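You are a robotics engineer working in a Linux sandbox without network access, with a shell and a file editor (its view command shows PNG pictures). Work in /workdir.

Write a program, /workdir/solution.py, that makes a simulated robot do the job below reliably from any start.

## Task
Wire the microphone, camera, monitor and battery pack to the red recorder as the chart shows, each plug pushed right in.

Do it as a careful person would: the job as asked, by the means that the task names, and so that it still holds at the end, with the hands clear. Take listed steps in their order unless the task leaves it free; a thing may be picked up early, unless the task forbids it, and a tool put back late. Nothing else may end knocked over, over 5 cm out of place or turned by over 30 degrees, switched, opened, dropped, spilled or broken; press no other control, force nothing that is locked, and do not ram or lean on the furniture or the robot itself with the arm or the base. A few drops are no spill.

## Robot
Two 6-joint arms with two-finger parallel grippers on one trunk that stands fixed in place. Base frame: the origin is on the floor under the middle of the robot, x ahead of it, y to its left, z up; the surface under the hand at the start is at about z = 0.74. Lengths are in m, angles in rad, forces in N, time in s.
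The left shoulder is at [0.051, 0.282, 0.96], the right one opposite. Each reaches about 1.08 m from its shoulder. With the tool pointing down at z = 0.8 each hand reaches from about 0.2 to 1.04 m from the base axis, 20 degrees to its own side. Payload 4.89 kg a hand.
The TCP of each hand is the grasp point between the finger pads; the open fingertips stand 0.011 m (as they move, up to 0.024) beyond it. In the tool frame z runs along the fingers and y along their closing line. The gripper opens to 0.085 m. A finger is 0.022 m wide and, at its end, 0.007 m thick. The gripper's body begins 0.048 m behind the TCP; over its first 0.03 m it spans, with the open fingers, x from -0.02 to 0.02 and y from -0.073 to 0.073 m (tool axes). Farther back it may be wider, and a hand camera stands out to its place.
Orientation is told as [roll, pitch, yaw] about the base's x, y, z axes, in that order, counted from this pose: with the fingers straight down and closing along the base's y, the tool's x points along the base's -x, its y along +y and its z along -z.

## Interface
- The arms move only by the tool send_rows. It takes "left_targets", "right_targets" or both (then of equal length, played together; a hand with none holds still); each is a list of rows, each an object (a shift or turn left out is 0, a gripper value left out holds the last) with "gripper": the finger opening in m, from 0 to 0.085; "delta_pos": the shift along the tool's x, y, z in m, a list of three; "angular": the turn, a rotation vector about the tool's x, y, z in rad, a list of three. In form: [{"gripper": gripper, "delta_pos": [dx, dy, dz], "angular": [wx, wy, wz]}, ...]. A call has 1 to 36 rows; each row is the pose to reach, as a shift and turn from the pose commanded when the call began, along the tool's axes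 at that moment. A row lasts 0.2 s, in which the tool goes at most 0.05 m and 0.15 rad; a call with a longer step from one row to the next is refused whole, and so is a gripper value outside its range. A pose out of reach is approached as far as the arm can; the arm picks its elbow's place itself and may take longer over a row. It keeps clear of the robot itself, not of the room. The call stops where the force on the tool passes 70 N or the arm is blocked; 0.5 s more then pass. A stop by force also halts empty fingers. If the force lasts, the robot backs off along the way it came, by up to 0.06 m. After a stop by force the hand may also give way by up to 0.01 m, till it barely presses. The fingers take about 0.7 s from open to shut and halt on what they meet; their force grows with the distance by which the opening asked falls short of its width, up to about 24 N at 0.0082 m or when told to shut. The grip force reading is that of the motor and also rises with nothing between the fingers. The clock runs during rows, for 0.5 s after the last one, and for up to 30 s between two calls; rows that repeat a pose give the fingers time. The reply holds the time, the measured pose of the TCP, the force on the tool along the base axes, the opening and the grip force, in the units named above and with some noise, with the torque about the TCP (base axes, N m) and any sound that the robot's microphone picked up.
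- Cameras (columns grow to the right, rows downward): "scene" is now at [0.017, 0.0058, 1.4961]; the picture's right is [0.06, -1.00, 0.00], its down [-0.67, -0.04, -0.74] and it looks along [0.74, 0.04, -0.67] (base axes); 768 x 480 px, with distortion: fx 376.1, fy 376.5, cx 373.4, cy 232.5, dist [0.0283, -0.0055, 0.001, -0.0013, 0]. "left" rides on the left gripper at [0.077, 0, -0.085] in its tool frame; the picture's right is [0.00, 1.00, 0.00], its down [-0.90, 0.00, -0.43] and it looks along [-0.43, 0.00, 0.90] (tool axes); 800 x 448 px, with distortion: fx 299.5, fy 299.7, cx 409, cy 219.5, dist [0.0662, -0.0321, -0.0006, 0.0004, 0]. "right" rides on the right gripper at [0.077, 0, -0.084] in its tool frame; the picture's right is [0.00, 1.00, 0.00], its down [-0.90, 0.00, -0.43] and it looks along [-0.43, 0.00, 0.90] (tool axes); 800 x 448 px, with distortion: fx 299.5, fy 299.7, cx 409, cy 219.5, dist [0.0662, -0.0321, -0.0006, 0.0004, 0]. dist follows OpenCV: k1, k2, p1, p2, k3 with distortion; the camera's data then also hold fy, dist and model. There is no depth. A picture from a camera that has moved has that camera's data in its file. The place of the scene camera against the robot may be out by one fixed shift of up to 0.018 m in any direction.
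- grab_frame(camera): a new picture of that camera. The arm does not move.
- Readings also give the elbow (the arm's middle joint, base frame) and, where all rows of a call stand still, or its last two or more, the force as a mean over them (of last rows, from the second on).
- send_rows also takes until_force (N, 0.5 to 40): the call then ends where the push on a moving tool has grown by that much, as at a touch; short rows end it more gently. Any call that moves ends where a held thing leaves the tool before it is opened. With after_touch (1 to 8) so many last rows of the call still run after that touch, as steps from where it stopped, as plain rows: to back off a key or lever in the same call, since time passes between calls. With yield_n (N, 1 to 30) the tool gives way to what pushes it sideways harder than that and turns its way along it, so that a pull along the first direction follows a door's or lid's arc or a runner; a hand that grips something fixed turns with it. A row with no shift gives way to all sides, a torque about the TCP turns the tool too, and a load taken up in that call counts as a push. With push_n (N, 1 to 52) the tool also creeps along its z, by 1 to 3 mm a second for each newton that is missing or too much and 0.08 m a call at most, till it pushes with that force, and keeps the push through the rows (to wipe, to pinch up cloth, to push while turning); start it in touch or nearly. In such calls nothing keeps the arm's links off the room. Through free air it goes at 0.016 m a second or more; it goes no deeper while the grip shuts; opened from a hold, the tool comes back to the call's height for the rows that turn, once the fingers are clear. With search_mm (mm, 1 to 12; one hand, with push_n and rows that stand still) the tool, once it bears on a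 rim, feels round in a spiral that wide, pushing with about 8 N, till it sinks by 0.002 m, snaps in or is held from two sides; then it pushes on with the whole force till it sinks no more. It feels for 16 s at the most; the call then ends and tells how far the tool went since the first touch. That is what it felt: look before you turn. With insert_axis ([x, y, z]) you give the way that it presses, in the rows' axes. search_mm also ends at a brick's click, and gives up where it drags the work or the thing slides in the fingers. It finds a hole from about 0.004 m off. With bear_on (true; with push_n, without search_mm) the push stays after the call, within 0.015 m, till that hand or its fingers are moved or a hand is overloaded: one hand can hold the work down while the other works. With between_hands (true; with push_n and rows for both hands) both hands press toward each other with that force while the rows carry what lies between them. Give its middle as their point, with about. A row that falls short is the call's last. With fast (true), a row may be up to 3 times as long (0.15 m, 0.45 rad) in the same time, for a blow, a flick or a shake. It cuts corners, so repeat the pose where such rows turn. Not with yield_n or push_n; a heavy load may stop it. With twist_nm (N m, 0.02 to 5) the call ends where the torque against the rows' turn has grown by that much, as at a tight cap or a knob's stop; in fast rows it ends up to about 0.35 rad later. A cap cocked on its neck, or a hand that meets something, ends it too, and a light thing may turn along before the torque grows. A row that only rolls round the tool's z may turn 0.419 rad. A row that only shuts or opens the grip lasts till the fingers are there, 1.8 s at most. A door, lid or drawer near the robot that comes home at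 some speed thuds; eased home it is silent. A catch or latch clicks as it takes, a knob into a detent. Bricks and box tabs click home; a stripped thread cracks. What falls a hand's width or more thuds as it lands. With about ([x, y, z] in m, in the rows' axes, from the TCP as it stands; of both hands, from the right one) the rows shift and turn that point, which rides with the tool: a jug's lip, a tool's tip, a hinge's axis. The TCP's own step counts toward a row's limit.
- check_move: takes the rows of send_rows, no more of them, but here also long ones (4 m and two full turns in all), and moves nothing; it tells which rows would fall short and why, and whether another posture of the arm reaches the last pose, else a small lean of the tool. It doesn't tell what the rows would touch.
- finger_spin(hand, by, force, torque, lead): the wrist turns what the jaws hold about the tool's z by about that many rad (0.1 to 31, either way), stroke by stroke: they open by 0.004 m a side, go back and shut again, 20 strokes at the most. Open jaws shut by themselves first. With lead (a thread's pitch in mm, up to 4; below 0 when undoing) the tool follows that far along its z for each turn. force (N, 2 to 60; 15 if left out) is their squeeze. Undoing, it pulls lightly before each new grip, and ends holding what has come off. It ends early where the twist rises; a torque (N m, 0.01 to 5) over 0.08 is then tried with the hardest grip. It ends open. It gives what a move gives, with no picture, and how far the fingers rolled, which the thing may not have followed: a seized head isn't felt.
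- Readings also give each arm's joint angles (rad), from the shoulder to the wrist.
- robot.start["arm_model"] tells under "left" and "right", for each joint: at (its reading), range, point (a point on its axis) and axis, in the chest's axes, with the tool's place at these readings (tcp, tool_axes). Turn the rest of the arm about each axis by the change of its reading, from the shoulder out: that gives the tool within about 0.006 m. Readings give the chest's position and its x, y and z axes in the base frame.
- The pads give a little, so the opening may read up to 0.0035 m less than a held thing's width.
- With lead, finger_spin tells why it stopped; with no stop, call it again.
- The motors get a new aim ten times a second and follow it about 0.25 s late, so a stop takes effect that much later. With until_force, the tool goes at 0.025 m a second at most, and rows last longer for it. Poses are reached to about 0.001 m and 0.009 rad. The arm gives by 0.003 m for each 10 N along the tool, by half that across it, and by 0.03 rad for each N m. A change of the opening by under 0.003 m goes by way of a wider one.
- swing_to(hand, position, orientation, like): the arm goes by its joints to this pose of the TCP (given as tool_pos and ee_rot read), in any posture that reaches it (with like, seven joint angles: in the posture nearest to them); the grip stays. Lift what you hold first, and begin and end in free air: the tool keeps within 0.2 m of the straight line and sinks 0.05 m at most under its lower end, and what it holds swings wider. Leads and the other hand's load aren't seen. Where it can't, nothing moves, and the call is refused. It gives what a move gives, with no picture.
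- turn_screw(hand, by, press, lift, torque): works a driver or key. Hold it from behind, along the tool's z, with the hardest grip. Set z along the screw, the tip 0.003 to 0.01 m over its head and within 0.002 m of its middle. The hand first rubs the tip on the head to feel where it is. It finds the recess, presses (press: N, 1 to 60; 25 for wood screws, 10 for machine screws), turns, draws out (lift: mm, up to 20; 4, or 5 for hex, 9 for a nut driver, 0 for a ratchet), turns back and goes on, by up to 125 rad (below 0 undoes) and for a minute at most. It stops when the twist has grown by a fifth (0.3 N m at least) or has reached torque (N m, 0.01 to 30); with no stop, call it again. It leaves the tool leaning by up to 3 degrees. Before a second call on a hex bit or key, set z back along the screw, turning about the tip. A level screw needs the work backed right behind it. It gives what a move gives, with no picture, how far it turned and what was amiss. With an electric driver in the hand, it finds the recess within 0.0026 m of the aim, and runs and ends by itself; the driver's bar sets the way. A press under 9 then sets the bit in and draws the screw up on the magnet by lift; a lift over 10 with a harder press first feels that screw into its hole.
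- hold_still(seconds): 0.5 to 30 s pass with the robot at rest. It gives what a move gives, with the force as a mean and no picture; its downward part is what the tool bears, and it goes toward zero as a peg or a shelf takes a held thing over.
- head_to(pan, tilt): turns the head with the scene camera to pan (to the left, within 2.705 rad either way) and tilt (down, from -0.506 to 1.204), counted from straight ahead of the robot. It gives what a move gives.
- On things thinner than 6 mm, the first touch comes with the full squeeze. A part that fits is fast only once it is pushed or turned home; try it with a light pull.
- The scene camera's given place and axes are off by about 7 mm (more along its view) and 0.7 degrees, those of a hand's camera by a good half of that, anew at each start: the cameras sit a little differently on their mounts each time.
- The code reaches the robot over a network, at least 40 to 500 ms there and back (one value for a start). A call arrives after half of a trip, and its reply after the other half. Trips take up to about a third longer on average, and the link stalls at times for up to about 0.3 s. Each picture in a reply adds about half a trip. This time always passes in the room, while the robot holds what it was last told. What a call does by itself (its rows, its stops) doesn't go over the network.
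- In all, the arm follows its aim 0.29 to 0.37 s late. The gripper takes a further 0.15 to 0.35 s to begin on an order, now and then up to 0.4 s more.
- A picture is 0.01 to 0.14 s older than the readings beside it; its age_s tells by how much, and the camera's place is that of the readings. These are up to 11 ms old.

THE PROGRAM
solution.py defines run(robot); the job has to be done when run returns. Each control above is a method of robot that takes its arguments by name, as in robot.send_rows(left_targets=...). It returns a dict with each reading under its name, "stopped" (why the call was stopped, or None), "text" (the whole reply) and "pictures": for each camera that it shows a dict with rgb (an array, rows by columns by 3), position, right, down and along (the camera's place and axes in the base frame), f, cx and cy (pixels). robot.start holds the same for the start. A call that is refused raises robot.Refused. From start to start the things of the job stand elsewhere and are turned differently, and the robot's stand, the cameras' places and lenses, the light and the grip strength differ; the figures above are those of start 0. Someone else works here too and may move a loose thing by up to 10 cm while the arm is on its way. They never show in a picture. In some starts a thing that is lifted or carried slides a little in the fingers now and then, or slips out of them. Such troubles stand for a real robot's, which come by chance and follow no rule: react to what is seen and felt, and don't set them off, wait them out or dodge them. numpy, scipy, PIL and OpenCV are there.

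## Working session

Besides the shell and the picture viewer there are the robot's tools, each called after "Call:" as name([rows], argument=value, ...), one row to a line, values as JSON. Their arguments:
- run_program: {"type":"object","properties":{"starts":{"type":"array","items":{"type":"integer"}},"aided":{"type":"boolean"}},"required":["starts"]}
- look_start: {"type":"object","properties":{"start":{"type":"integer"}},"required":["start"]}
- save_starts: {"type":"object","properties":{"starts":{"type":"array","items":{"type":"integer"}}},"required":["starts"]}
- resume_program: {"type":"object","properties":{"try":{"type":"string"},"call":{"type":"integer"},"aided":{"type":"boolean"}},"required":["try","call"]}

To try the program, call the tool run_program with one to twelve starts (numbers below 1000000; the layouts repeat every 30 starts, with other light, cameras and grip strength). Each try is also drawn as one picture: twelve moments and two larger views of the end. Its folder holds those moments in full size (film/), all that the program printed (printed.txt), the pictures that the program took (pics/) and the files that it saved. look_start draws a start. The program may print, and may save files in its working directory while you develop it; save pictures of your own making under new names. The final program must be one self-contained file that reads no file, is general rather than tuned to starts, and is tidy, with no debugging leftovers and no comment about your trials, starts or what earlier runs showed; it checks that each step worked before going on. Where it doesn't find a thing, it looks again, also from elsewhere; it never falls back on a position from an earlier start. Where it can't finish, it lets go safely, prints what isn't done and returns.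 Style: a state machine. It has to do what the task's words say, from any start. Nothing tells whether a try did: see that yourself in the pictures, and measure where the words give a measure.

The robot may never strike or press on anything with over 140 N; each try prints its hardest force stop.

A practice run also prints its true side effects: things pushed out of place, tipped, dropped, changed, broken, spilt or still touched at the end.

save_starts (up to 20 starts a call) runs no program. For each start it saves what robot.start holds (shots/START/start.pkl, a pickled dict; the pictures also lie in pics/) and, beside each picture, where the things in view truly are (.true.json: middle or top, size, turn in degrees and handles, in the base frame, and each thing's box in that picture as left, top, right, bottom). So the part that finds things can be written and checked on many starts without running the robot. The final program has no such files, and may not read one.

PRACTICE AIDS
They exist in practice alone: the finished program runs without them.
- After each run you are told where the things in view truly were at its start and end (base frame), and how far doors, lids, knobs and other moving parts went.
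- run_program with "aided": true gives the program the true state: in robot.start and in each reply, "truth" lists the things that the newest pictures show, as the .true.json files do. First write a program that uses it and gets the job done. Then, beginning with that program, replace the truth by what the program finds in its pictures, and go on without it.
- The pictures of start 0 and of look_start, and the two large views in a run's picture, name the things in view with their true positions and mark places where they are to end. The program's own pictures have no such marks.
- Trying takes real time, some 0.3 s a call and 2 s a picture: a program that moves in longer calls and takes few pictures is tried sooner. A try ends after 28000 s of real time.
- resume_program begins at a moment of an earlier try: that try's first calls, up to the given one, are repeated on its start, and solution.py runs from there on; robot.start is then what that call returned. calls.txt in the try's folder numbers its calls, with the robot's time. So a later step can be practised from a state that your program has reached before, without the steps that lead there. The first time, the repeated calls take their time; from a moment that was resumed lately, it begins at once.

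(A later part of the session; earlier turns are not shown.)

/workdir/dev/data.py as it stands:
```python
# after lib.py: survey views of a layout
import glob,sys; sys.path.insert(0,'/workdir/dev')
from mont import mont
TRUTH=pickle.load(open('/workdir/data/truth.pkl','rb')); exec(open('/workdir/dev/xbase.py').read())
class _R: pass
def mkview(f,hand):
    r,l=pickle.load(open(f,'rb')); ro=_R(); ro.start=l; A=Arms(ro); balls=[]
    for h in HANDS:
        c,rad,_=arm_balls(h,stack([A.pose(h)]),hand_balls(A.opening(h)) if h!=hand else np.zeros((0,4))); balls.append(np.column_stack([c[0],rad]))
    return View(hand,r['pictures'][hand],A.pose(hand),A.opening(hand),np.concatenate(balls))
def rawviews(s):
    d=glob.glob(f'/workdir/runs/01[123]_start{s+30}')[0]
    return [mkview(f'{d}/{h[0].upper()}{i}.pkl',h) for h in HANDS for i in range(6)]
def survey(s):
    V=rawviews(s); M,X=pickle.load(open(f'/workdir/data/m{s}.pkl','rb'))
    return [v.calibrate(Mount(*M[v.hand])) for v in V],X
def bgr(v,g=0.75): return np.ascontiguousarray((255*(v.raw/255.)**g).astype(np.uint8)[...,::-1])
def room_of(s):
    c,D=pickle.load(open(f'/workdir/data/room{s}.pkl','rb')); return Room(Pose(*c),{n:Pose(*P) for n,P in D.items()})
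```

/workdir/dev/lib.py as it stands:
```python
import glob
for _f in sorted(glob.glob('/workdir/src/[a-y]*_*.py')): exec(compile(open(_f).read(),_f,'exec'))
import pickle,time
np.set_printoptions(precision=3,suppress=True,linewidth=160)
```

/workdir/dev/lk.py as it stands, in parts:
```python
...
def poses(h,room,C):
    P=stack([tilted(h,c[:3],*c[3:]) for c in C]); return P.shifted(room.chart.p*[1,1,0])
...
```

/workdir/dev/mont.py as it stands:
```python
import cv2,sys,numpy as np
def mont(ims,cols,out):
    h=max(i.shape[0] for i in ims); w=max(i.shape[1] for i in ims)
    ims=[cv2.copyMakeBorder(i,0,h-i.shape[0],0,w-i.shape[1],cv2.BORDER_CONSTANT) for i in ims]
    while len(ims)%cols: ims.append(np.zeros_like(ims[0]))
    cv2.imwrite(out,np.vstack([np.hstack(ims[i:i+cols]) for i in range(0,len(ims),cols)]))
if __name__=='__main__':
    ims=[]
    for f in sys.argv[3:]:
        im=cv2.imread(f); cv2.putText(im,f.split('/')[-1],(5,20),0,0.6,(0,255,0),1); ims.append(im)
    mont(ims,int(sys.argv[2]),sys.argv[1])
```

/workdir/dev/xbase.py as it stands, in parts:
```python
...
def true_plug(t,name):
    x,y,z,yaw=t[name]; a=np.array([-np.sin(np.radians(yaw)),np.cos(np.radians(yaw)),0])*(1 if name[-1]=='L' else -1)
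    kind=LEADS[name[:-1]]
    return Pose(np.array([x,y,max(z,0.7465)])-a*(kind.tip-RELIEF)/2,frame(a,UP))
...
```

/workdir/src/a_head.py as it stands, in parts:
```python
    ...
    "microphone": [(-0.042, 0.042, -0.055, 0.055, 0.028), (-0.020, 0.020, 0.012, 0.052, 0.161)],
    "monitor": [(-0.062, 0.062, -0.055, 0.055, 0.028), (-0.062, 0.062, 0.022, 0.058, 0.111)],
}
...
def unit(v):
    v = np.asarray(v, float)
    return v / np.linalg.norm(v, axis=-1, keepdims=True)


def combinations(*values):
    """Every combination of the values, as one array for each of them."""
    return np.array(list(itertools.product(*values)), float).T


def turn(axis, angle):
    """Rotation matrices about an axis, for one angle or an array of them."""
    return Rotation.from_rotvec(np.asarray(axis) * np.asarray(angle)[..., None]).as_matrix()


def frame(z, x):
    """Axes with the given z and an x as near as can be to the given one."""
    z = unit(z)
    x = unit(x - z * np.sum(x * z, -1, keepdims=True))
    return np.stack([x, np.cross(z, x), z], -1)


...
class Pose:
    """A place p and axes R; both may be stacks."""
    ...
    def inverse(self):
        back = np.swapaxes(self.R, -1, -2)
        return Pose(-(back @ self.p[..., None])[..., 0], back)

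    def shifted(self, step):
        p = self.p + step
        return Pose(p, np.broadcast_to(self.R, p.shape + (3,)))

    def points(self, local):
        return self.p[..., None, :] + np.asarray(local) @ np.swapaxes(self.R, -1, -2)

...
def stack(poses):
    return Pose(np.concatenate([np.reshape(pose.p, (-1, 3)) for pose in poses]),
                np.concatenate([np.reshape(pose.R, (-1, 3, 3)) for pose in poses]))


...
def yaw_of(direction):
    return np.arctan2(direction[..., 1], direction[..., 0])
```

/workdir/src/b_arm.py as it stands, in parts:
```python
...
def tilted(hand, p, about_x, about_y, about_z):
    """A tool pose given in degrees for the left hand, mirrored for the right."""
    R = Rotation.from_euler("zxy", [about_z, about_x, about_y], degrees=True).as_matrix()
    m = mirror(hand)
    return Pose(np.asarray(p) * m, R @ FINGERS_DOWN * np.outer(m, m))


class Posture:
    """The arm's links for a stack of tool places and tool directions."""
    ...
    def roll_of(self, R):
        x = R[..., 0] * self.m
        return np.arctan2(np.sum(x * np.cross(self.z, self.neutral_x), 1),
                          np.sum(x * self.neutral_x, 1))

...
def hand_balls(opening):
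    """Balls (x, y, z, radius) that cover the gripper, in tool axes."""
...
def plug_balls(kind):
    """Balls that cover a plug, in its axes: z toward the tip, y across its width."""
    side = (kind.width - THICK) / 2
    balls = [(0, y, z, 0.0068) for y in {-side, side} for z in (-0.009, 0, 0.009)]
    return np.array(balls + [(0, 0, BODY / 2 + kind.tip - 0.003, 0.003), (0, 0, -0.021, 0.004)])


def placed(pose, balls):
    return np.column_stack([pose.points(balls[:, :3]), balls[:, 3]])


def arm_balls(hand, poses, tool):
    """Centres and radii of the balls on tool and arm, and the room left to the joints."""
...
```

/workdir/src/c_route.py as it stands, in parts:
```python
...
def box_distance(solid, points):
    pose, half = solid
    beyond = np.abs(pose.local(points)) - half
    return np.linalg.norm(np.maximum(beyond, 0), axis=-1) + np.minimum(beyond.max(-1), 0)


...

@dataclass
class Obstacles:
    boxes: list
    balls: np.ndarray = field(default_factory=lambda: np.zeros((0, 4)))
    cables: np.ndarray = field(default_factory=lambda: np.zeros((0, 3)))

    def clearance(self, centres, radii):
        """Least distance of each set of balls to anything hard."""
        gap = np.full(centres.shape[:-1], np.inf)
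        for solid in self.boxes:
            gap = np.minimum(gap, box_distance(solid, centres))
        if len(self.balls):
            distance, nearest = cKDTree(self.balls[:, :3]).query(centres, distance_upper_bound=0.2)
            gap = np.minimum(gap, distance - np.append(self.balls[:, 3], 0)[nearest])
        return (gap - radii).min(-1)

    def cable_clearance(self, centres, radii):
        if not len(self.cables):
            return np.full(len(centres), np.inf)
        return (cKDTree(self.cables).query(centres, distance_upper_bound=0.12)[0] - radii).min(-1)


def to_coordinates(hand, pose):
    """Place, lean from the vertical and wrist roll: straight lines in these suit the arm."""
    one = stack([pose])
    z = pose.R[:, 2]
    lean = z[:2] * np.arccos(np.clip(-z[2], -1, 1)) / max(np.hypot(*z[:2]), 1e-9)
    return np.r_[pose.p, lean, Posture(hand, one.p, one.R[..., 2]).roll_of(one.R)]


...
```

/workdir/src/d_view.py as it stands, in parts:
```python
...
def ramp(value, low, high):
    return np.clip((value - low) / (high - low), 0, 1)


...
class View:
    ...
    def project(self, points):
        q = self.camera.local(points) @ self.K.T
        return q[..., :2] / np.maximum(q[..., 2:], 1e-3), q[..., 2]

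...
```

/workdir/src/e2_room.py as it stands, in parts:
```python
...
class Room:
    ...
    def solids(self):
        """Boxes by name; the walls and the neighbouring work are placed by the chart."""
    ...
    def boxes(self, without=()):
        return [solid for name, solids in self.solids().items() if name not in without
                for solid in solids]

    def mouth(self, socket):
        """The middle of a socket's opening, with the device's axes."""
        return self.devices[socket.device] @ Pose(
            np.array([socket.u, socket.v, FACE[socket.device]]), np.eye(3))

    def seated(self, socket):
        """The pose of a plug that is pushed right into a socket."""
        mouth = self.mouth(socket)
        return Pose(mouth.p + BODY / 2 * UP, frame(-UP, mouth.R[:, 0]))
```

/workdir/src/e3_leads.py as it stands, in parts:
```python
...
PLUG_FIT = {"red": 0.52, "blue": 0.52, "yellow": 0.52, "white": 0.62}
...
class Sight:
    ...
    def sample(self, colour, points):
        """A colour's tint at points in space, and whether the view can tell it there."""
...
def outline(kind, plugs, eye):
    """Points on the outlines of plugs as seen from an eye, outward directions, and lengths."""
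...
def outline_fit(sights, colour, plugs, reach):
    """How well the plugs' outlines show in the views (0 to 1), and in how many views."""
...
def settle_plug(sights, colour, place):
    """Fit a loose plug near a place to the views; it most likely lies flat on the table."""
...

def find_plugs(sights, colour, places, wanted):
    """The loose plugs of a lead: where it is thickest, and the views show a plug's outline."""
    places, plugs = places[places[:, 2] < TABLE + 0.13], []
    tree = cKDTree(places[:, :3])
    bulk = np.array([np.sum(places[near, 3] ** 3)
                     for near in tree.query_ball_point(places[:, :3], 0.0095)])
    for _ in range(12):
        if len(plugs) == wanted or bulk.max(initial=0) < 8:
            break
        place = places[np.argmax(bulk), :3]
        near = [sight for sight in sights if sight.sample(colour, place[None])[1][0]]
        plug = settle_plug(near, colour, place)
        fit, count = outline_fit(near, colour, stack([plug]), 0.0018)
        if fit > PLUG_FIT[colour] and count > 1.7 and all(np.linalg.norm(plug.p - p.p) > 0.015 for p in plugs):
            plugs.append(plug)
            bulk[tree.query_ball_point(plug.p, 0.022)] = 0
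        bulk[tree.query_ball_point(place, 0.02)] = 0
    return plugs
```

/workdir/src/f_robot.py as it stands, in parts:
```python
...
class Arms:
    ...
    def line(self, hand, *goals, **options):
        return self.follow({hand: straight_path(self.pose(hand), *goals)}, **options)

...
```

```bash
cd /workdir; python3 - <<'E'
s=open('src/e3_leads.py').read()
a=s.index('def find_plugs(')
s=s[:a]+'''def find_plugs(sights, colour, places, wanted):
    """The loose plugs of a lead: where it is thickest, and the views show a plug's outline."""
    places, found = places[places[:, 2] < TABLE + 0.13], []
    tree = cKDTree(places[:, :3])
    bulk = np.array([np.sum(places[near, 3] ** 3)
                     for near in tree.query_ball_point(places[:, :3], 0.0095)])
    for _ in range(20):
        if sum(margin > 0.1 for margin, _ in found) >= wanted or bulk.max(initial=0) < 5:
            break
        place = places[np.argmax(bulk), :3]
        near = [sight for sight in sights if sight.sample(colour, place[None])[1][0]]
        plug = settle_plug(near, colour, place)
        (fit,), (count,) = outline_fit(near, colour, stack([plug]), 0.0018)
        margin = fit - PLUG_FIT[colour] - 0.1 * max(2.5 - count, 0)
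        rivals = [other for other in found if np.linalg.norm(other[1].p - plug.p) < 0.013]
        if margin > max((other[0] for other in rivals), default=0):
            found = [other for other in found if not any(other is rival for rival in rivals)]
            found.append((margin, plug))
        if margin > 0.1:
            bulk[tree.query_ball_point(plug.p, 0.022)] = 0
        bulk[tree.query_ball_point(place, 0.016)] = 0
    return [plug for _, plug in sorted(found, key=lambda other: -other[0])[:wanted]]


'''
open('src/e3_leads.py','w').write(s)

s=open('src/c_route.py').read()
a=s.index('@dataclass\nclass Obstacles'); b=s.index('def to_coordinates')
s=s[:a]+'''class Obstacles:
    """Hard boxes and balls, and places on cables, which give way."""

    def __init__(self, boxes, balls=(), cables=()):
        self.boxes, self.balls = boxes, np.reshape(balls, (-1, 4))
        self.ball_tree, self.cable_tree = cKDTree(self.balls[:, :3]), cKDTree(np.reshape(cables, (-1, 3)))

    def clearance(self, centres, radii):
        """Least distance of each set of balls to anything hard."""
        distance, nearest = self.ball_tree.query(centres, distance_upper_bound=0.22)
        gap = distance - np.append(self.balls[:, 3], 0)[nearest]
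        for solid in self.boxes:
            gap = np.minimum(gap, box_distance(solid, centres))
        return (gap - radii).min(-1)

    def cable_clearance(self, centres, radii):
        return (self.cable_tree.query(centres, eps=0.05, distance_upper_bound=0.09)[0] - radii).min(-1)


'''+s[b:]
s=s.replace('''    return np.linalg.norm(np.maximum(beyond, 0), axis=-1) + np.minimum(beyond.max(-1), 0)''','''    x, y, z = np.moveaxis(beyond, -1, 0)
    return np.sqrt(np.maximum(beyond, 0) ** 2 @ np.ones(3)) + np.minimum(np.maximum(np.maximum(x, y), z), 0)''')
open('src/c_route.py','w').write(s)
E
cat > src/g1_plan.py <<'E'
# --------------------------------------------------------------------- planning

HOVER, STAND_OFF = 0.07, 0.035
FOR_WIRING = dict(pitches=(35, 45, 55, 65), yaws=(-12, 0, 12), rolls=(-14, -7, 0, 7, 14), flips=(0,))
FOR_SHIFTING = dict(pitches=range(45, 136, 15), yaws=(-24, -12, 0, 12, 24),
                    rolls=range(-32, 33, 8), flips=(0, 1))


@dataclass
class Grasp:
    """One way, or a stack of ways, to take a plug."""
    tool: Pose      # where the fingers close
    held: Pose      # the plug in tool axes once the pads have squared it up
    width: float    # what the fingers close on
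    roll: float     # of the fingers about the plug, as they close
    cost: float

    def __getitem__(self, index):
        return Grasp(self.tool[index], self.held[index], self.width[index], self.roll[index],
                     self.cost[index])

    @property
    def opening(self):
        return self.width + 0.012


def fingertip_drop(R, opening):
    """How far the fingers' lowest corner lies below the middle between their ends."""
    return 0.011 * np.abs(R[..., 2, 0]) + (opening / 2 + 0.007) * np.abs(R[..., 2, 1])


def nearness(gap, scale):
    return np.exp(np.minimum(-gap / scale, 12))


def pose_cost(hand, poses, tool, obstacles):
    """A cost that is small where the hand is within reach and well clear of everything."""
    centres, radii, room = arm_balls(hand, poses, tool)
    gap = obstacles.clearance(centres, radii)
    cable_gap = obstacles.cable_clearance(centres[:, :len(tool)], radii[:len(tool)])
    return (4 * nearness(gap, 0.006) + 4 * nearness(room, 0.004) + 100 * ((gap < 0) | (room < 0.002))
            + 4 / (1 + np.exp(np.minimum(cable_gap / 0.005, 30))))


def grasp_options(hand, plug, kind, obstacles, pitches, yaws, rolls, flips, best_pitch=45):
    """Grasps across a plug.  The pitch is the angle from its axis to the fingers."""
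    quarter, *angles, flip = combinations(range(4), pitches, yaws, rolls, flips)
    sides = plug.R @ turn(UP, quarter * np.pi / 2)
    usable = (sides[:, 2, 0] > -0.3) & (np.abs(sides[:, 2, 1]) < 0.75)
    quarter, flip, sides = quarter[usable], flip[usable], sides[usable]
    pitch, yaw, roll = np.radians(angles)[:, usable]
    leaning = turn(LEFT, -pitch) @ turn(UP, flip * np.pi)
    R = sides @ turn(AHEAD, yaw) @ turn(UP, roll) @ leaning
    width = np.where(quarter % 2, THICK, kind.width)
    tips = plug.p + (sides @ np.column_stack([0.011 * np.abs(np.cos(pitch)) - 0.0055, 0 * pitch,
                                              0.003 * np.cos(pitch)])[..., None])[..., 0]
    lift = np.maximum(TABLE + 0.001 + fingertip_drop(R, width + 0.012) - tips[:, 2], 0)
    tool = Pose(tips + np.outer(lift, UP) - FINGERTIP * R[..., 2], R)
    centre = (tool.inverse() @ plug).p * [1, 0, 1]
    held = Pose(centre, np.swapaxes(leaning, 1, 2) @ turn(UP, -quarter * np.pi / 2))
    cost = (np.abs(np.degrees(pitch) - best_pitch) / 12 + (yaw / 0.17) ** 2 + (roll / 0.13) ** 2
            + 100 * (lift > 0.012) + flip)
    for size in np.unique(width):
        these, balls = width == size, hand_balls(size + 0.012)
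        fingers = tool[these].points(balls[FINGER_BALLS, :3]), balls[FINGER_BALLS, 3]
        cost[these] += 6 / (1 + np.exp(np.minimum(obstacles.cable_clearance(*fingers) / 0.0015, 30)))
        cost[these] += 4 * nearness(obstacles.above_table.clearance(*fingers), 0.002)
        body = np.delete(balls, FINGER_BALLS, 0)
        cost[these] += pose_cost(hand, tool[these], body, obstacles)
        cost[these] += pose_cost(hand, tool[these].shifted(-STAND_OFF * R[these, :, 2]), balls,
                                 obstacles) / 4
    return Grasp(tool, held, width, roll, cost)


def carrying(grasp, kind):
    """Balls for the hand with a plug in it."""
    return np.vstack([hand_balls(grasp.width), placed(grasp.held, plug_balls(kind))])


def wrist_roll(hand, poses):
    return Posture(hand, poses.p, poses.R[..., 2]).roll_of(poses.R)


def plan_insertion(hand, grasp, start, socket, room, obstacles, other_end):
    """The best way round for a held plug to sit in a socket: its cost and the plug's turn."""
    spins = np.radians((0, 180) if LEADS[socket.colour].flat else range(0, 360, 15))
    tool = room.seated(socket) @ Pose(np.zeros((len(spins), 3)), turn(UP, spins)) @ grasp.held.inverse()
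    balls = hand_balls(grasp.opening)
    fingers = tool.points(balls[FINGER_BALLS, :3]), balls[FINGER_BALLS, 3]
    cost = pose_cost(hand, tool, np.delete(balls, FINGER_BALLS, 0), obstacles)
    cost += 4 * nearness(obstacles.clearance(*fingers), 0.002)
    cost += pose_cost(hand, tool.shifted(HOVER * UP), balls, obstacles) / 2
    cost += 0.6 * np.abs(wrist_roll(hand, tool) - wrist_roll(hand, stack([start])))
    # The cable should fall away from the hand, not over it.
    away = unit((other_end - room.mouth(socket).p) * [1, 1, 0])
    cost += 3 * ramp(-unit(tool.R[..., 2] * [1, 1, 0]) @ away, -0.5, 1) ** 2
    return cost.min(), spins[np.argmin(cost)]


@dataclass
class Move:
    """What a hand is to do with a plug: put it in a socket, or lay it down at a spot."""
    hand: str
    colour: str
    plug: Pose
    grasp: Grasp
    cost: float
    socket: Socket = None
    spin: float = 0.0
    spot: Pose = None


class Scene:
    """What the last look showed, and which sockets have their plugs."""

    def __init__(self, room):
        self.room, self.plugged = room, set()
        self.cables = {colour: np.zeros((0, 3)) for colour in LEADS}
        self.loose = {colour: [] for colour in LEADS}

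    def open_sockets(self, colour):
        return [socket for socket in WIRING[colour] if socket not in self.plugged]

    def other_end(self, colour, plug):
        ends = [self.room.seated(socket) for socket in WIRING[colour] if socket in self.plugged]
        ends += [other for other in self.loose[colour] if np.linalg.norm(other.p - plug.p) > 0.012]
        return ends[0].p if ends else plug.p - 0.3 * plug.R[:, 2]

    def obstacles(self, other_arm, colour=None, plug=None):
        """All that is in a hand's way, but for a colour's whole lead or the plug to be taken."""
        cables = dict(self.cables)
        if colour:
            own = cables[colour]
            cables[colour] = own[np.linalg.norm(own - plug.p, axis=1) > 0.045] if plug else own[:0]
        balls = [other_arm + [0, 0, 0, 0.025]]
        for socket in self.plugged:
            stem = [(0, 0, z, 0.003) for z in (-0.028, -0.036, -0.044)]
            balls.append(placed(self.room.seated(socket),
                                np.vstack([plug_balls(LEADS[socket.colour]), stem])))
        balls, cables = np.vstack(balls), np.vstack(list(cables.values()))
        obstacles = Obstacles(self.room.boxes(), balls, cables)
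        obstacles.above_table = Obstacles(self.room.boxes(["table"]), balls)
        return obstacles

    def plan_wiring(self, hand, other_arm, plug, socket):
        colour = socket.colour
        grasps = grasp_options(hand, plug, LEADS[colour], self.obstacles(other_arm, colour, plug),
                               **FOR_WIRING)
        obstacles, other_end = self.obstacles(other_arm, colour), self.other_end(colour, plug)
        # The cheapest grasp for each way in which the plug may sit in the fingers.
        order = np.argsort(grasps.cost)
        _, first = np.unique(grasps.held.R[order].round(2) + 0.0, axis=0, return_index=True)
        moves = []
        for grasp in (grasps[k] for k in order[first] if grasps.cost[k] < 50):
            cost, spin = plan_insertion(hand, grasp, grasp.tool, socket, self.room, obstacles, other_end)
            moves.append(Move(hand, colour, plug, grasp, grasp.cost + cost, socket, spin))
        return moves

    def plan_shift(self, hand, other_arm, plug, colour):
        """Lay a plug that cannot be wired from where it lies at a spot from where it can."""
        kind, around = LEADS[colour], self.obstacles(other_arm, colour)
        grasps = grasp_options(hand, plug, kind, self.obstacles(other_arm, colour, plug),
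                               **FOR_SHIFTING, best_pitch=80)
        grasp = grasps[np.argmin(grasps.cost)]
        if grasp.cost > 90:
            return []
        other_end = self.other_end(colour, plug)
        dx, dy, swing = combinations(np.arange(-0.15, 0.16, 0.025), np.arange(-0.15, 0.16, 0.03),
                                     np.radians(range(-90, 91, 30)))
        heading = turn(UP, yaw_of(plug.R[:, 2]) + swing)
        spots = Pose(np.column_stack([plug.p[0] + dx, plug.p[1] + dy, TABLE + THICK / 2 + 0 * dx]),
                     heading @ frame(AHEAD, UP))
        outward = unit((spots.p - other_end) * [1, 1, 0])
        cost = 25 * np.hypot(dx, dy) + np.abs(swing) + 1 - np.sum(spots.R[..., 2] * outward, 1)
        cost += 100 * np.maximum(np.linalg.norm(spots.p - other_end, axis=1) - max(
            kind.length - 0.05, np.linalg.norm(plug.p - other_end)), 0)
        margin = spots.points([(0, 0, z) for z in (-0.04, -0.015, 0.015)]), 0.02
        cost += 4 * nearness(around.above_table.clearance(*margin), 0.006)
        cost += 6 / (1 + np.exp(np.minimum(around.cable_clearance(*margin) / 0.003, 30)))
        cost += 100 * (spots.p[:, 0] < self.room.chart.p[0] - 0.3)
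        few = np.argsort(cost)[:300]
        spots, cost = spots[few], cost[few]
        body = np.delete(hand_balls(kind.width + 0.012), FINGER_BALLS, 0)
        retake = spots @ Pose(np.array([0.019, 0, -0.0145]), turn(LEFT, -np.pi / 4))
        cost += np.minimum(*(pose_cost(h, retake.shifted(0.015 * AHEAD), body, Obstacles(around.boxes))
                             for h in HANDS))
        cost += pose_cost(hand, laying(grasp, plug, spots), body, around)
        best = np.argmin(cost)
        return [Move(hand, colour, plug, grasp, grasp.cost / 2 + cost[best], spot=spots[best])]


def laying(grasp, plug, spots):
    """Tool poses that put a plug, taken with this grasp, down at the spots."""
    level = frame(plug.R[:, 2] * [1, 1, 0] + 1e-6 * AHEAD, UP)
    pitched = frame(plug.R[:, 2], UP + 1e-6 * AHEAD)
    R = spots.R @ pitched.T @ grasp.tool.R
    tool = Pose(spots.p - (R @ grasp.held.p[:, None])[..., 0], R)
    tips = tool.p + FINGERTIP * R[..., 2]
    lift = np.maximum(TABLE + 0.002 + fingertip_drop(R, grasp.opening) - tips[..., 2], 0.001)
    return tool.shifted(lift[..., None] * UP)


E
sed -i '/^    level = frame(plug.R/d' src/g1_plan.py
cat > dev/pl.py <<'E'
exec(open('dev/lib.py').read()); exec(open('dev/data.py').read())
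def other(h):
    c,r,_=arm_balls(OTHER[h],stack([tilted(OTHER[h],[0.58,0.36,1.03],0,0,0)]),hand_balls(0)); return np.column_stack([c[0],r])
for s in map(int,sys.argv[1:]):
    sc=Scene(room_of(s)); line=f'{s:2d} '; t0=time.process_time()
    for col in LEADS: sc.loose[col]=[true_plug(TRUTH[s],col+e) for e in 'LR' if col+e in TRUTH[s]]
    for col in LEADS:
        for sock in WIRING[col]:
            dev=sc.room.mouth(WIRING[col][1]).p
            L=sorted(sc.loose[col],key=lambda p:np.linalg.norm(p.p-dev)); plug=L[-1] if sock.device=='recorder' else L[0]
            M=[m for h in HANDS for m in sc.plan_wiring(h,other(h),plug,sock)]; m=min(M,key=lambda m:m.cost,default=None)
            if m and m.cost<25:
                z=(sc.room.seated(sock)@Pose(np.zeros(3),turn(UP,m.spin))@m.grasp.held.inverse()).R[:,2]
                line+=f'|{m.hand[0]} {m.grasp.cost:.0f}+{m.cost-m.grasp.cost:.0f} p{np.degrees(np.arccos(m.grasp.held.R[2,2])):.0f} a{np.degrees(yaw_of(-z)):4.0f} '
            else:
                M=[m for h in HANDS for m in sc.plan_shift(h,other(h),plug,col)]; m2=min(M,key=lambda m:m.cost,default=None)
                line+=f'|[{m.grasp.cost:.0f}+{m.cost-m.grasp.cost:.0f}]' if m else '|[-]'
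                line+=f' S{m2.hand[0]} {m2.cost:.0f} r{np.degrees(m2.grasp.roll):.0f} {(m2.spot.p-plug.p)[:2].round(2)}' if m2 else ' NONE'
            sc.plugged.add(sock); sc.loose[col]=[p for p in L if p is not plug]
    print(line,f'{time.process_time()-t0:.1f}s',flush=True)
E
(python3 dev/pl.py `seq 0 14` >/tmp/a & python3 dev/pl.py `seq 15 29` >/tmp/b; wait; cat /tmp/a /tmp/b)
```

```text
 0 |l 0+0 p45 a -99 |l 0+1 p45 a  71 |l 2+1 p35 a  81 |[1+110] Sr 1 r0 [0. 0.]|l 0+1 p45 a 171 |r 0+1 p45 a-157 |r 4+2 p45 a 171 |l 2+1 p55 a 173  1.6s
 1 |r 1+0 p45 a-104 |l 0+1 p45 a 100 |l 2+1 p35 a  76 |[1+110] Sr 2 r0 [0. 0.]|r 0+1 p45 a 166 |r 0+1 p45 a-167 |r 3+2 p55 a 166 |l 2+1 p55 a 169  1.7s
 2 |r 4+1 p35 a -86 |l 1+1 p45 a  66 |r 1+1 p35 a  94 |[0+120] Sr 1 r0 [0. 0.]|r 0+1 p45 a-176 |r 0+0 p45 a-130 |[-] Sr 4 r8 [-0.1  0. ]|l 7+1 p45 a 112  2.2s
 3 |r 0+0 p45 a -85 |l 1+1 p45 a  77 |r 1+1 p35 a  95 |[1+110] Sr 1 r0 [0. 0.]|r 0+1 p45 a-175 |r 0+0 p45 a-146 |r 1+1 p45 a-175 |l 8+1 p45 a 114  1.5s
 4 |r 0+0 p45 a -92 |l 0+1 p45 a 108 |l 3+1 p35 a  88 |r 2+8 p55 a  88 |l 1+2 p55 a 178 |r 0+1 p45 a-171 |r 4+2 p55 a 178 |l 7+9 p55 a -87  0.9s
 5 |r 0+0 p45 a -99 |l 1+1 p45 a  98 |l 2+1 p35 a  81 |[1+110] Sr 2 r0 [-0.03  0.03]|l 0+1 p45 a 171 |r 0+1 p45 a-145 |r 3+2 p45 a 171 |l 3+1 p45 a 152  1.6s
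 6 |r 1+1 p55 a -88 |l 0+1 p45 a  79 |r 1+1 p35 a  92 |[1+110] Sr 1 r0 [0. 0.]|r 0+1 p45 a-178 |r 0+1 p45 a-159 |r 8+2 p65 a-178 |l 9+5 p55 a 148  1.4s
 7 |r 0+1 p45 a -73 |[-] Sl 124 r0 [ 0.   -0.06]|[-] Sl 7 r-16 [-0.07 -0.15]|[4+122] Sr 2 r8 [0. 0.]|[-] Sl 9 r0 [-0.05 -0.15]|r 2+1 p45 a-167 |r 6+1 p45 a-163 |l 7+2 p65 a 172  2.5s
 8 |r 3+4 p55 a 105 |r 0+5 p45 a -85 |[10+681] Sl 6 r-8 [-0.05 -0.15]|r 6+8 p55 a  82 |l 6+2 p55 a-165 |r 6+1 p65 a-153 |r 2+1 p55 a-165 |[-] Sl 5 r-16 [-0.05  0.  ] 1.6s
 9 |l 1+2 p45 a -96 |l 0+1 p45 a  68 |l 2+1 p35 a  84 |[1+110] Sr 2 r0 [-0.03  0.  ]|l 0+1 p45 a 174 |r 0+0 p45 a-113 |[-] Sr 4 r8 [-0.12  0.03]|l 9+2 p55 a 167  1.9s
10 |r 2+0 p45 a -90 |l 1+1 p45 a  89 |l 2+1 p35 a  90 |[1+110] Sr 1 r0 [0. 0.]|l 10+1 p55 a 180 |r 9+1 p65 a-168 |r 2+1 p55 a 180 |l 2+1 p45 a 139  1.3s
11 |r 5+1 p45 a -98 |l 4+1 p55 a 108 |[7+683] Sl 5 r-16 [-0.05 -0.03]|r 3+9 p55 a  90 |l 3+1 p55 a 172 |r 3+1 p55 a-117 |[-] Sr 13 r24 [-0.07  0.03]|[-] Sl 11 r-24 [-0.1  -0.06] 2.0s
12 |r 0+0 p45 a -91 |l 1+1 p45 a  90 |l 2+1 p35 a  89 |[0+120] Sr 1 r0 [0. 0.]|l 0+1 p45 a 179 |r 0+0 p45 a-133 |r 3+1 p55 a 179 |[3+107] Sl 5 r-8 [-0.05 -0.03] 2.0s
13 |r 0+0 p45 a -81 |[36+3] Sl 5 r8 [0.05 0.  ]|[8+112] Sl 3 r-8 [-0.03  0.  ]|[5+135] Sr 2 r8 [0. 0.]|l 2+1 p55 a-171 |r 3+1 p55 a-153 |[-] Sr 9 r24 [-0.07  0.  ]|[-] Sl 7 r-16 [-0.07  0.  ] 2.8s
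14 |r 1+0 p45 a -90 |l 1+1 p45 a  53 |r 3+1 p35 a  90 |[1+110] Sr 1 r0 [0. 0.]|r 0+1 p45 a-180 |r 0+0 p45 a-118 |r 7+2 p65 a-180 |l 6+2 p55 a 169  1.4s
15 |r 3+1 p45 a -87 |l 1+2 p55 a  75 |l 2+1 p35 a  93 |[1+110] Sr 1 r0 [0. 0.]|l 0+1 p45 a-177 |r 1+1 p45 a-132 |r 3+1 p45 a-177 |l 7+1 p45 a 150  1.7s
16 |r 1+1 p45 a -79 |l 2+1 p45 a  76 |l 2+1 p35 a 101 |[1+110] Sr 2 r0 [0. 0.]|l 0+1 p45 a-169 |r 0+1 p45 a-144 |[-] Sr 4 r8 [-0.1   0.06]|l 5+1 p45 a 117  2.0s
17 |r 0+0 p45 a -85 |l 2+1 p45 a  81 |l 6+1 p35 a  95 |r 2+8 p55 a 105 |l 2+1 p55 a-175 |r 0+0 p45 a-129 |[-] Sr 7 r16 [-0.12  0.03]|[-] Sl 6 r-16 [-0.07  0.  ] 1.8s
18 |r 0+0 p45 a -97 |r 4+5 p45 a-111 |l 4+1 p35 a  83 |r 2+8 p55 a  97 |l 3+2 p65 a 173 |r 3+1 p55 a-165 |r 4+2 p65 a 173 |l 2+1 p45 a 159  1.2s
19 |r 0+0 p45 a-104 |l 1+1 p45 a 104 |l 3+1 p35 a  76 |[1+110] Sr 2 r0 [0. 0.]|r 0+1 p45 a 166 |r 0+0 p45 a-122 |r 7+2 p65 a 166 |[10+111] Sl 4 r-8 [-0.05  0.  ] 1.9s
20 |r 1+0 p45 a -95 |l 0+1 p45 a  93 |l 2+1 p35 a  85 |[1+110] Sr 2 r0 [0. 0.]|l 0+1 p45 a 175 |r 0+1 p45 a-155 |r 3+2 p65 a 175 |l 2+1 p45 a 157  1.6s
21 |r 0+0 p45 a -87 |l 3+1 p45 a 126 |l 3+1 p35 a  93 |[1+110] Sr 1 r0 [0. 0.]|l 0+1 p45 a-177 |r 0+1 p45 a-138 |[-] Sr 4 r8 [-0.1   0.03]|l 9+2 p55 a 170  1.9s
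22 |r 11+1 p55 a -93 |l 2+1 p45 a 100 |l 4+1 p35 a  87 |r 2+8 p55 a  97 |l 2+1 p45 a 177 |r 1+1 p45 a-145 |r 5+2 p65 a 177 |[4+106] Sl 4 r-8 [-0.03 -0.06] 1.3s
23 |r 0+1 p45 a -65 |l 0+1 p45 a  86 |l 6+1 p35 a 115 |r 2+8 p55 a  85 |l 2+2 p45 a-155 |r 0+1 p45 a-148 |r 5+1 p45 a-155 |[11+112] Sl 5 r-8 [-0.05  0.  ] 1.5s
24 |r 1+0 p45 a -90 |l 1+1 p45 a 116 |r 7+5 p55 a -90 |[1+110] Sr 1 r0 [0. 0.]|r 2+1 p55 a-180 |r 0+1 p45 a-158 |r 4+2 p45 a-180 |[-] Sl 8 r-16 [-0.07 -0.03] 1.9s
25 |[46+7] Sr 10 r-16 [0.   0.09]|l 3+1 p55 a  79 |[9+219] Sl 6 r-8 [-0.05 -0.06]|[3+110] Sr 1 r0 [0. 0.]|r 0+1 p45 a 178 |r 0+0 p45 a-117 |r 6+2 p55 a 178 |r 3+3 p45 a-158  2.2s
26 |r 3+0 p45 a -84 |l 3+2 p65 a 123 |[6+218] Sl 3 r-8 [-0.03  0.  ]|r 6+8 p55 a 102 |l 7+1 p55 a-174 |[-] Sr 13 r-8 [-0.05 -0.12]|[-] Sr 10 r24 [-0.07  0.03]|[-] Sl 9 r-16 [-0.07 -0.03] 2.5s
27 |r 9+4 p65 a -92 |l 0+1 p45 a 117 |l 2+1 p35 a  88 |[2+121] Sr 2 r0 [0. 0.]|l 0+1 p45 a 178 |r 0+1 p45 a-137 |[-] Sr 4 r8 [-0.05  0.03]|l 5+1 p45 a 124  1.8s
28 |r 0+0 p45 a -90 |l 1+1 p55 a 103 |l 2+1 p35 a  90 |[0+121] Sr 1 r0 [0. 0.]|r 0+1 p45 a-180 |r 0+1 p45 a-171 |r 2+1 p55 a-180 |l 3+1 p45 a 115  1.5s
29 |r 2+1 p55 a -77 |l 8+1 p55 a  96 |l 2+1 p35 a 103 |[1+110] Sr 2 r0 [0. 0.]|l 0+1 p45 a-167 |r 0+0 p45 a-138 |r 8+1 p55 a-167 |l 4+2 p55 a-173  1.4s
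```

```bash
cd /workdir; cat > dev/pl2.py <<'E'
exec(open('dev/lib.py').read()); exec(open('dev/data.py').read())
def why(h,P,tool,room):
    c,r,rm=arm_balls(h,stack([P]),tool); o=[]
    for n,B in room.solids().items():
        for j,b in enumerate(B):
            g=box_distance(b,c[0])-r; o.append((g.min().round(3),n,j,int(g.argmin())))
    return rm.round(3),sorted(o)[:2]
for s in map(int,sys.argv[1:]):
    room=room_of(s); sock=WIRING['yellow'][1]; print(s,room.mouth(sock).p,np.degrees(yaw_of(room.mouth(sock).R[:,0])))
    for pitch in (35,55):
        G=grasp_options('right',true_plug(TRUTH[s],'yellowR'),LEADS['yellow'],Scene(room).obstacles(np.zeros((0,4))),(pitch,),(0,),(0,),(0,))[0]
        for spin in (0,np.pi):
            P=room.seated(sock)@Pose(np.zeros(3),turn(UP,spin))@G.held.inverse()
            if P.R[1,2]<0:
              for h in HANDS: print('  ',pitch,h,why(h,P,hand_balls(0.033),room))
print(len(hand_balls(0)))
E
python3 dev/pl2.py 0 2 4 | sed 's/np.float64//g'
```

```text
0 [ 0.842 -0.393  0.767] -91.69477503939201
   35 left (array([-0.109]), [((-0.009), 'monitor', 1, 8), ((0.007), 'monitor', 0, 3)])
   35 right (array([0.07]), [((-0.009), 'monitor', 1, 8), ((0.007), 'monitor', 0, 3)])
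   55 left (array([-0.086]), [((-0.002), 'monitor', 1, 8), ((0.005), 'monitor', 0, 3)])
   55 right (array([0.022]), [((-0.002), 'monitor', 1, 8), ((0.005), 'monitor', 0, 3)])
2 [ 0.862 -0.497  0.767] -117.17558929938447
   35 left (array([-0.25]), [((-0.009), 'monitor', 1, 8), ((0.007), 'monitor', 0, 3)])
   35 right (array([0.042]), [((-0.009), 'monitor', 1, 8), ((0.007), 'monitor', 0, 3)])
   55 left (array([-0.237]), [((-0.002), 'monitor', 1, 8), ((0.005), 'monitor', 0, 3)])
   55 right (array([-0.002]), [((-0.002), 'monitor', 1, 8), ((0.005), 'monitor', 0, 3)])
4 [ 0.892 -0.388  0.767] -92.48196527487475
   35 left (array([-0.146]), [((-0.009), 'monitor', 1, 8), ((0.007), 'monitor', 0, 3)])
   35 right (array([0.063]), [((-0.009), 'monitor', 1, 8), ((0.007), 'monitor', 0, 3)])
   55 left (array([-0.124]), [((-0.002), 'monitor', 1, 8), ((0.005), 'monitor', 0, 3)])
   55 right (array([0.023]), [((-0.002), 'monitor', 1, 8), ((0.005), 'monitor', 0, 3)])
28
```

```bash
cd /workdir; cat > dev/v5.py <<'E'
exec(open('dev/lib.py').read()); exec(open('dev/data.py').read())
def wire(im,v,solid,M,col):
    P,h=solid; C=np.array(list(itertools.product((-1,1),repeat=3)))
    uv=(v.project(P.points(C*h))[0]-M[:,2])/M[0,0]
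    for i,j in itertools.combinations(range(8),2):
        if np.sum(C[i]!=C[j])==1: cv2.line(im,tuple(np.int32(uv[i]*8)),tuple(np.int32(uv[j]*8)),col,1,cv2.LINE_AA,3)
ims=[]; name=sys.argv[1]
for s in map(int,sys.argv[2:]):
    V,X=survey(s); room=room_of(s); P=room.devices[name]
    for k in ((7,8,9,10) if name=='monitor' else (0,2,4,5)):
        v=V[k]; uv,d=v.project(P.p+0.05*UP); r=0.115*300/d
        M=np.array([[r/190,0,uv[0]-r],[0,r/190,uv[1]-r]])
        im=cv2.warpAffine(bgr(v,0.5),M,(380,380),flags=cv2.INTER_CUBIC|cv2.WARP_INVERSE_MAP)
        for b in room.solids()[name]: wire(im,v,b,M,(0,255,0))
        ims.append(im)
mont(ims,4,'view/a.png')
E
python3 dev/v5.py monitor 0 9 20
```

```text
(no output)
```

View /workdir/view/a.png

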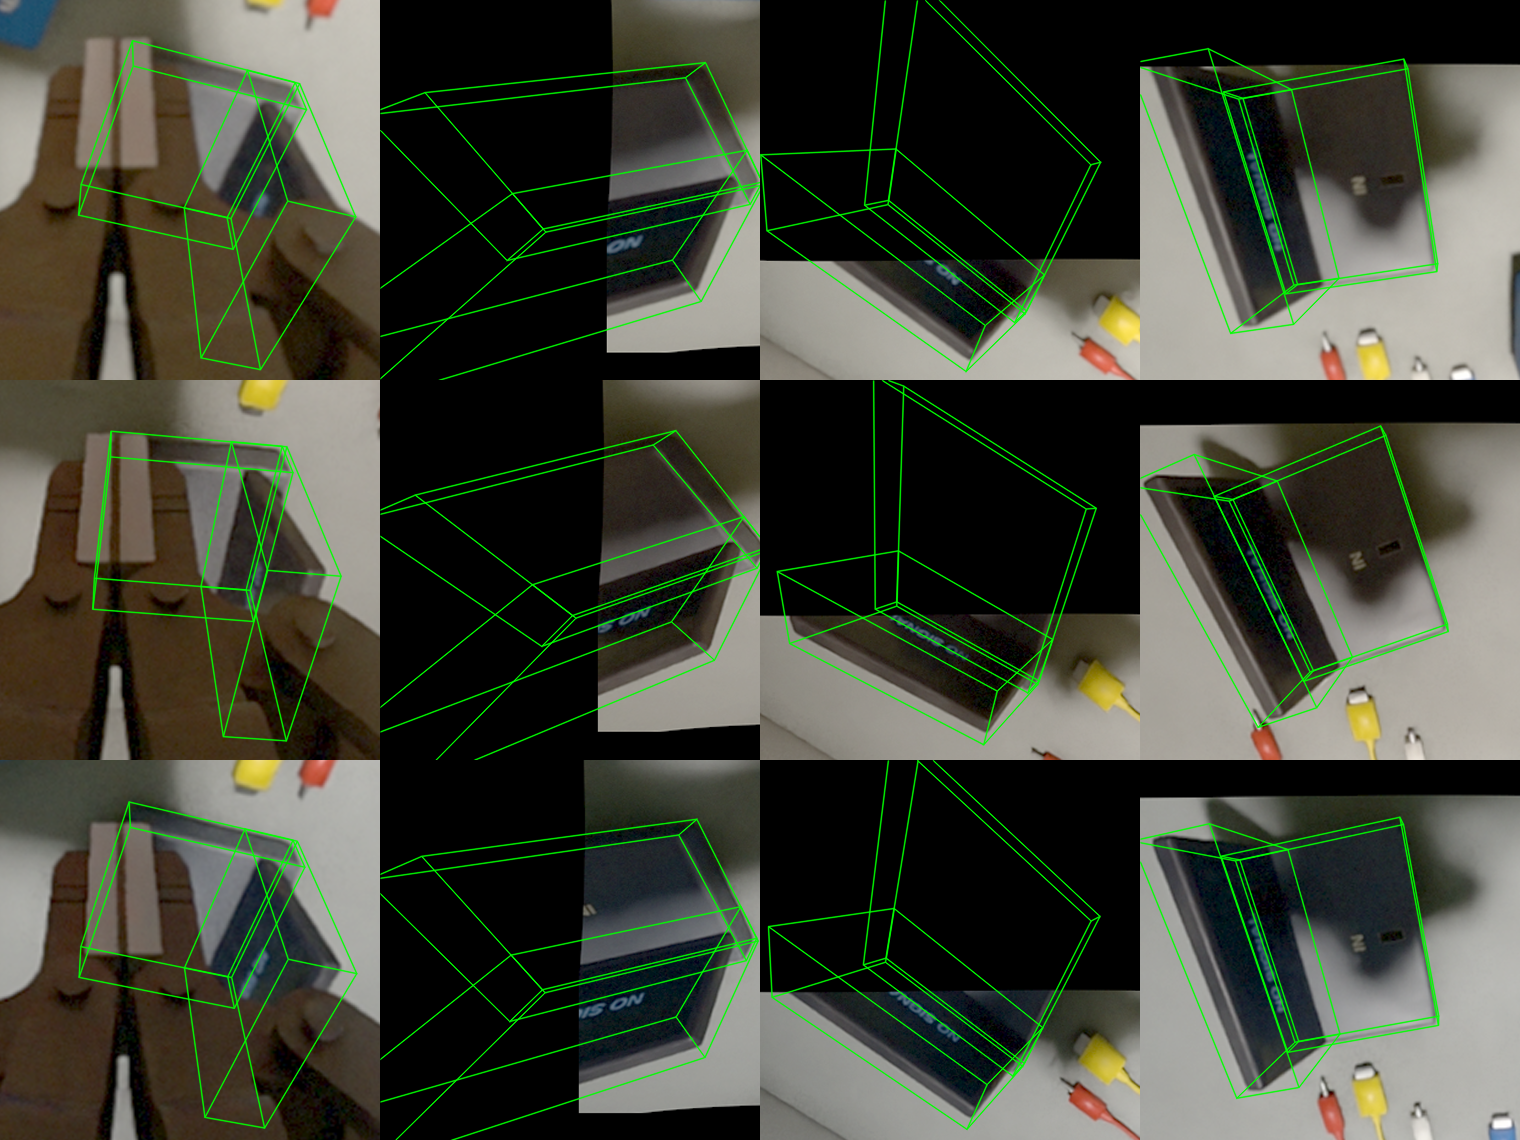

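```bash
cd /workdir; python3 - <<'E'
s=open('src/a_head.py').read()
s=s.replace('''(-0.062, 0.062, 0.022, 0.058, 0.111)],''','''(-0.062, 0.062, 0.024, 0.057, 0.055),
                (-0.062, 0.062, 0.031, 0.057, 0.080), (-0.062, 0.062, 0.038, 0.057, 0.110)],''')
open('src/a_head.py','w').write(s)
E
python3 dev/v5.py camera 0 9; cp view/a.png view/b.png; python3 dev/v5.py microphone 0 9; python3 -c "
import cv2,numpy as np; cv2.imwrite('view/a.png',cv2.resize(np.vstack([cv2.imread('view/b.png'),cv2.imread('view/a.png')]),None,fx=0.8,fy=0.8,interpolation=cv2.INTER_AREA))"
```

```text
(no output)
```

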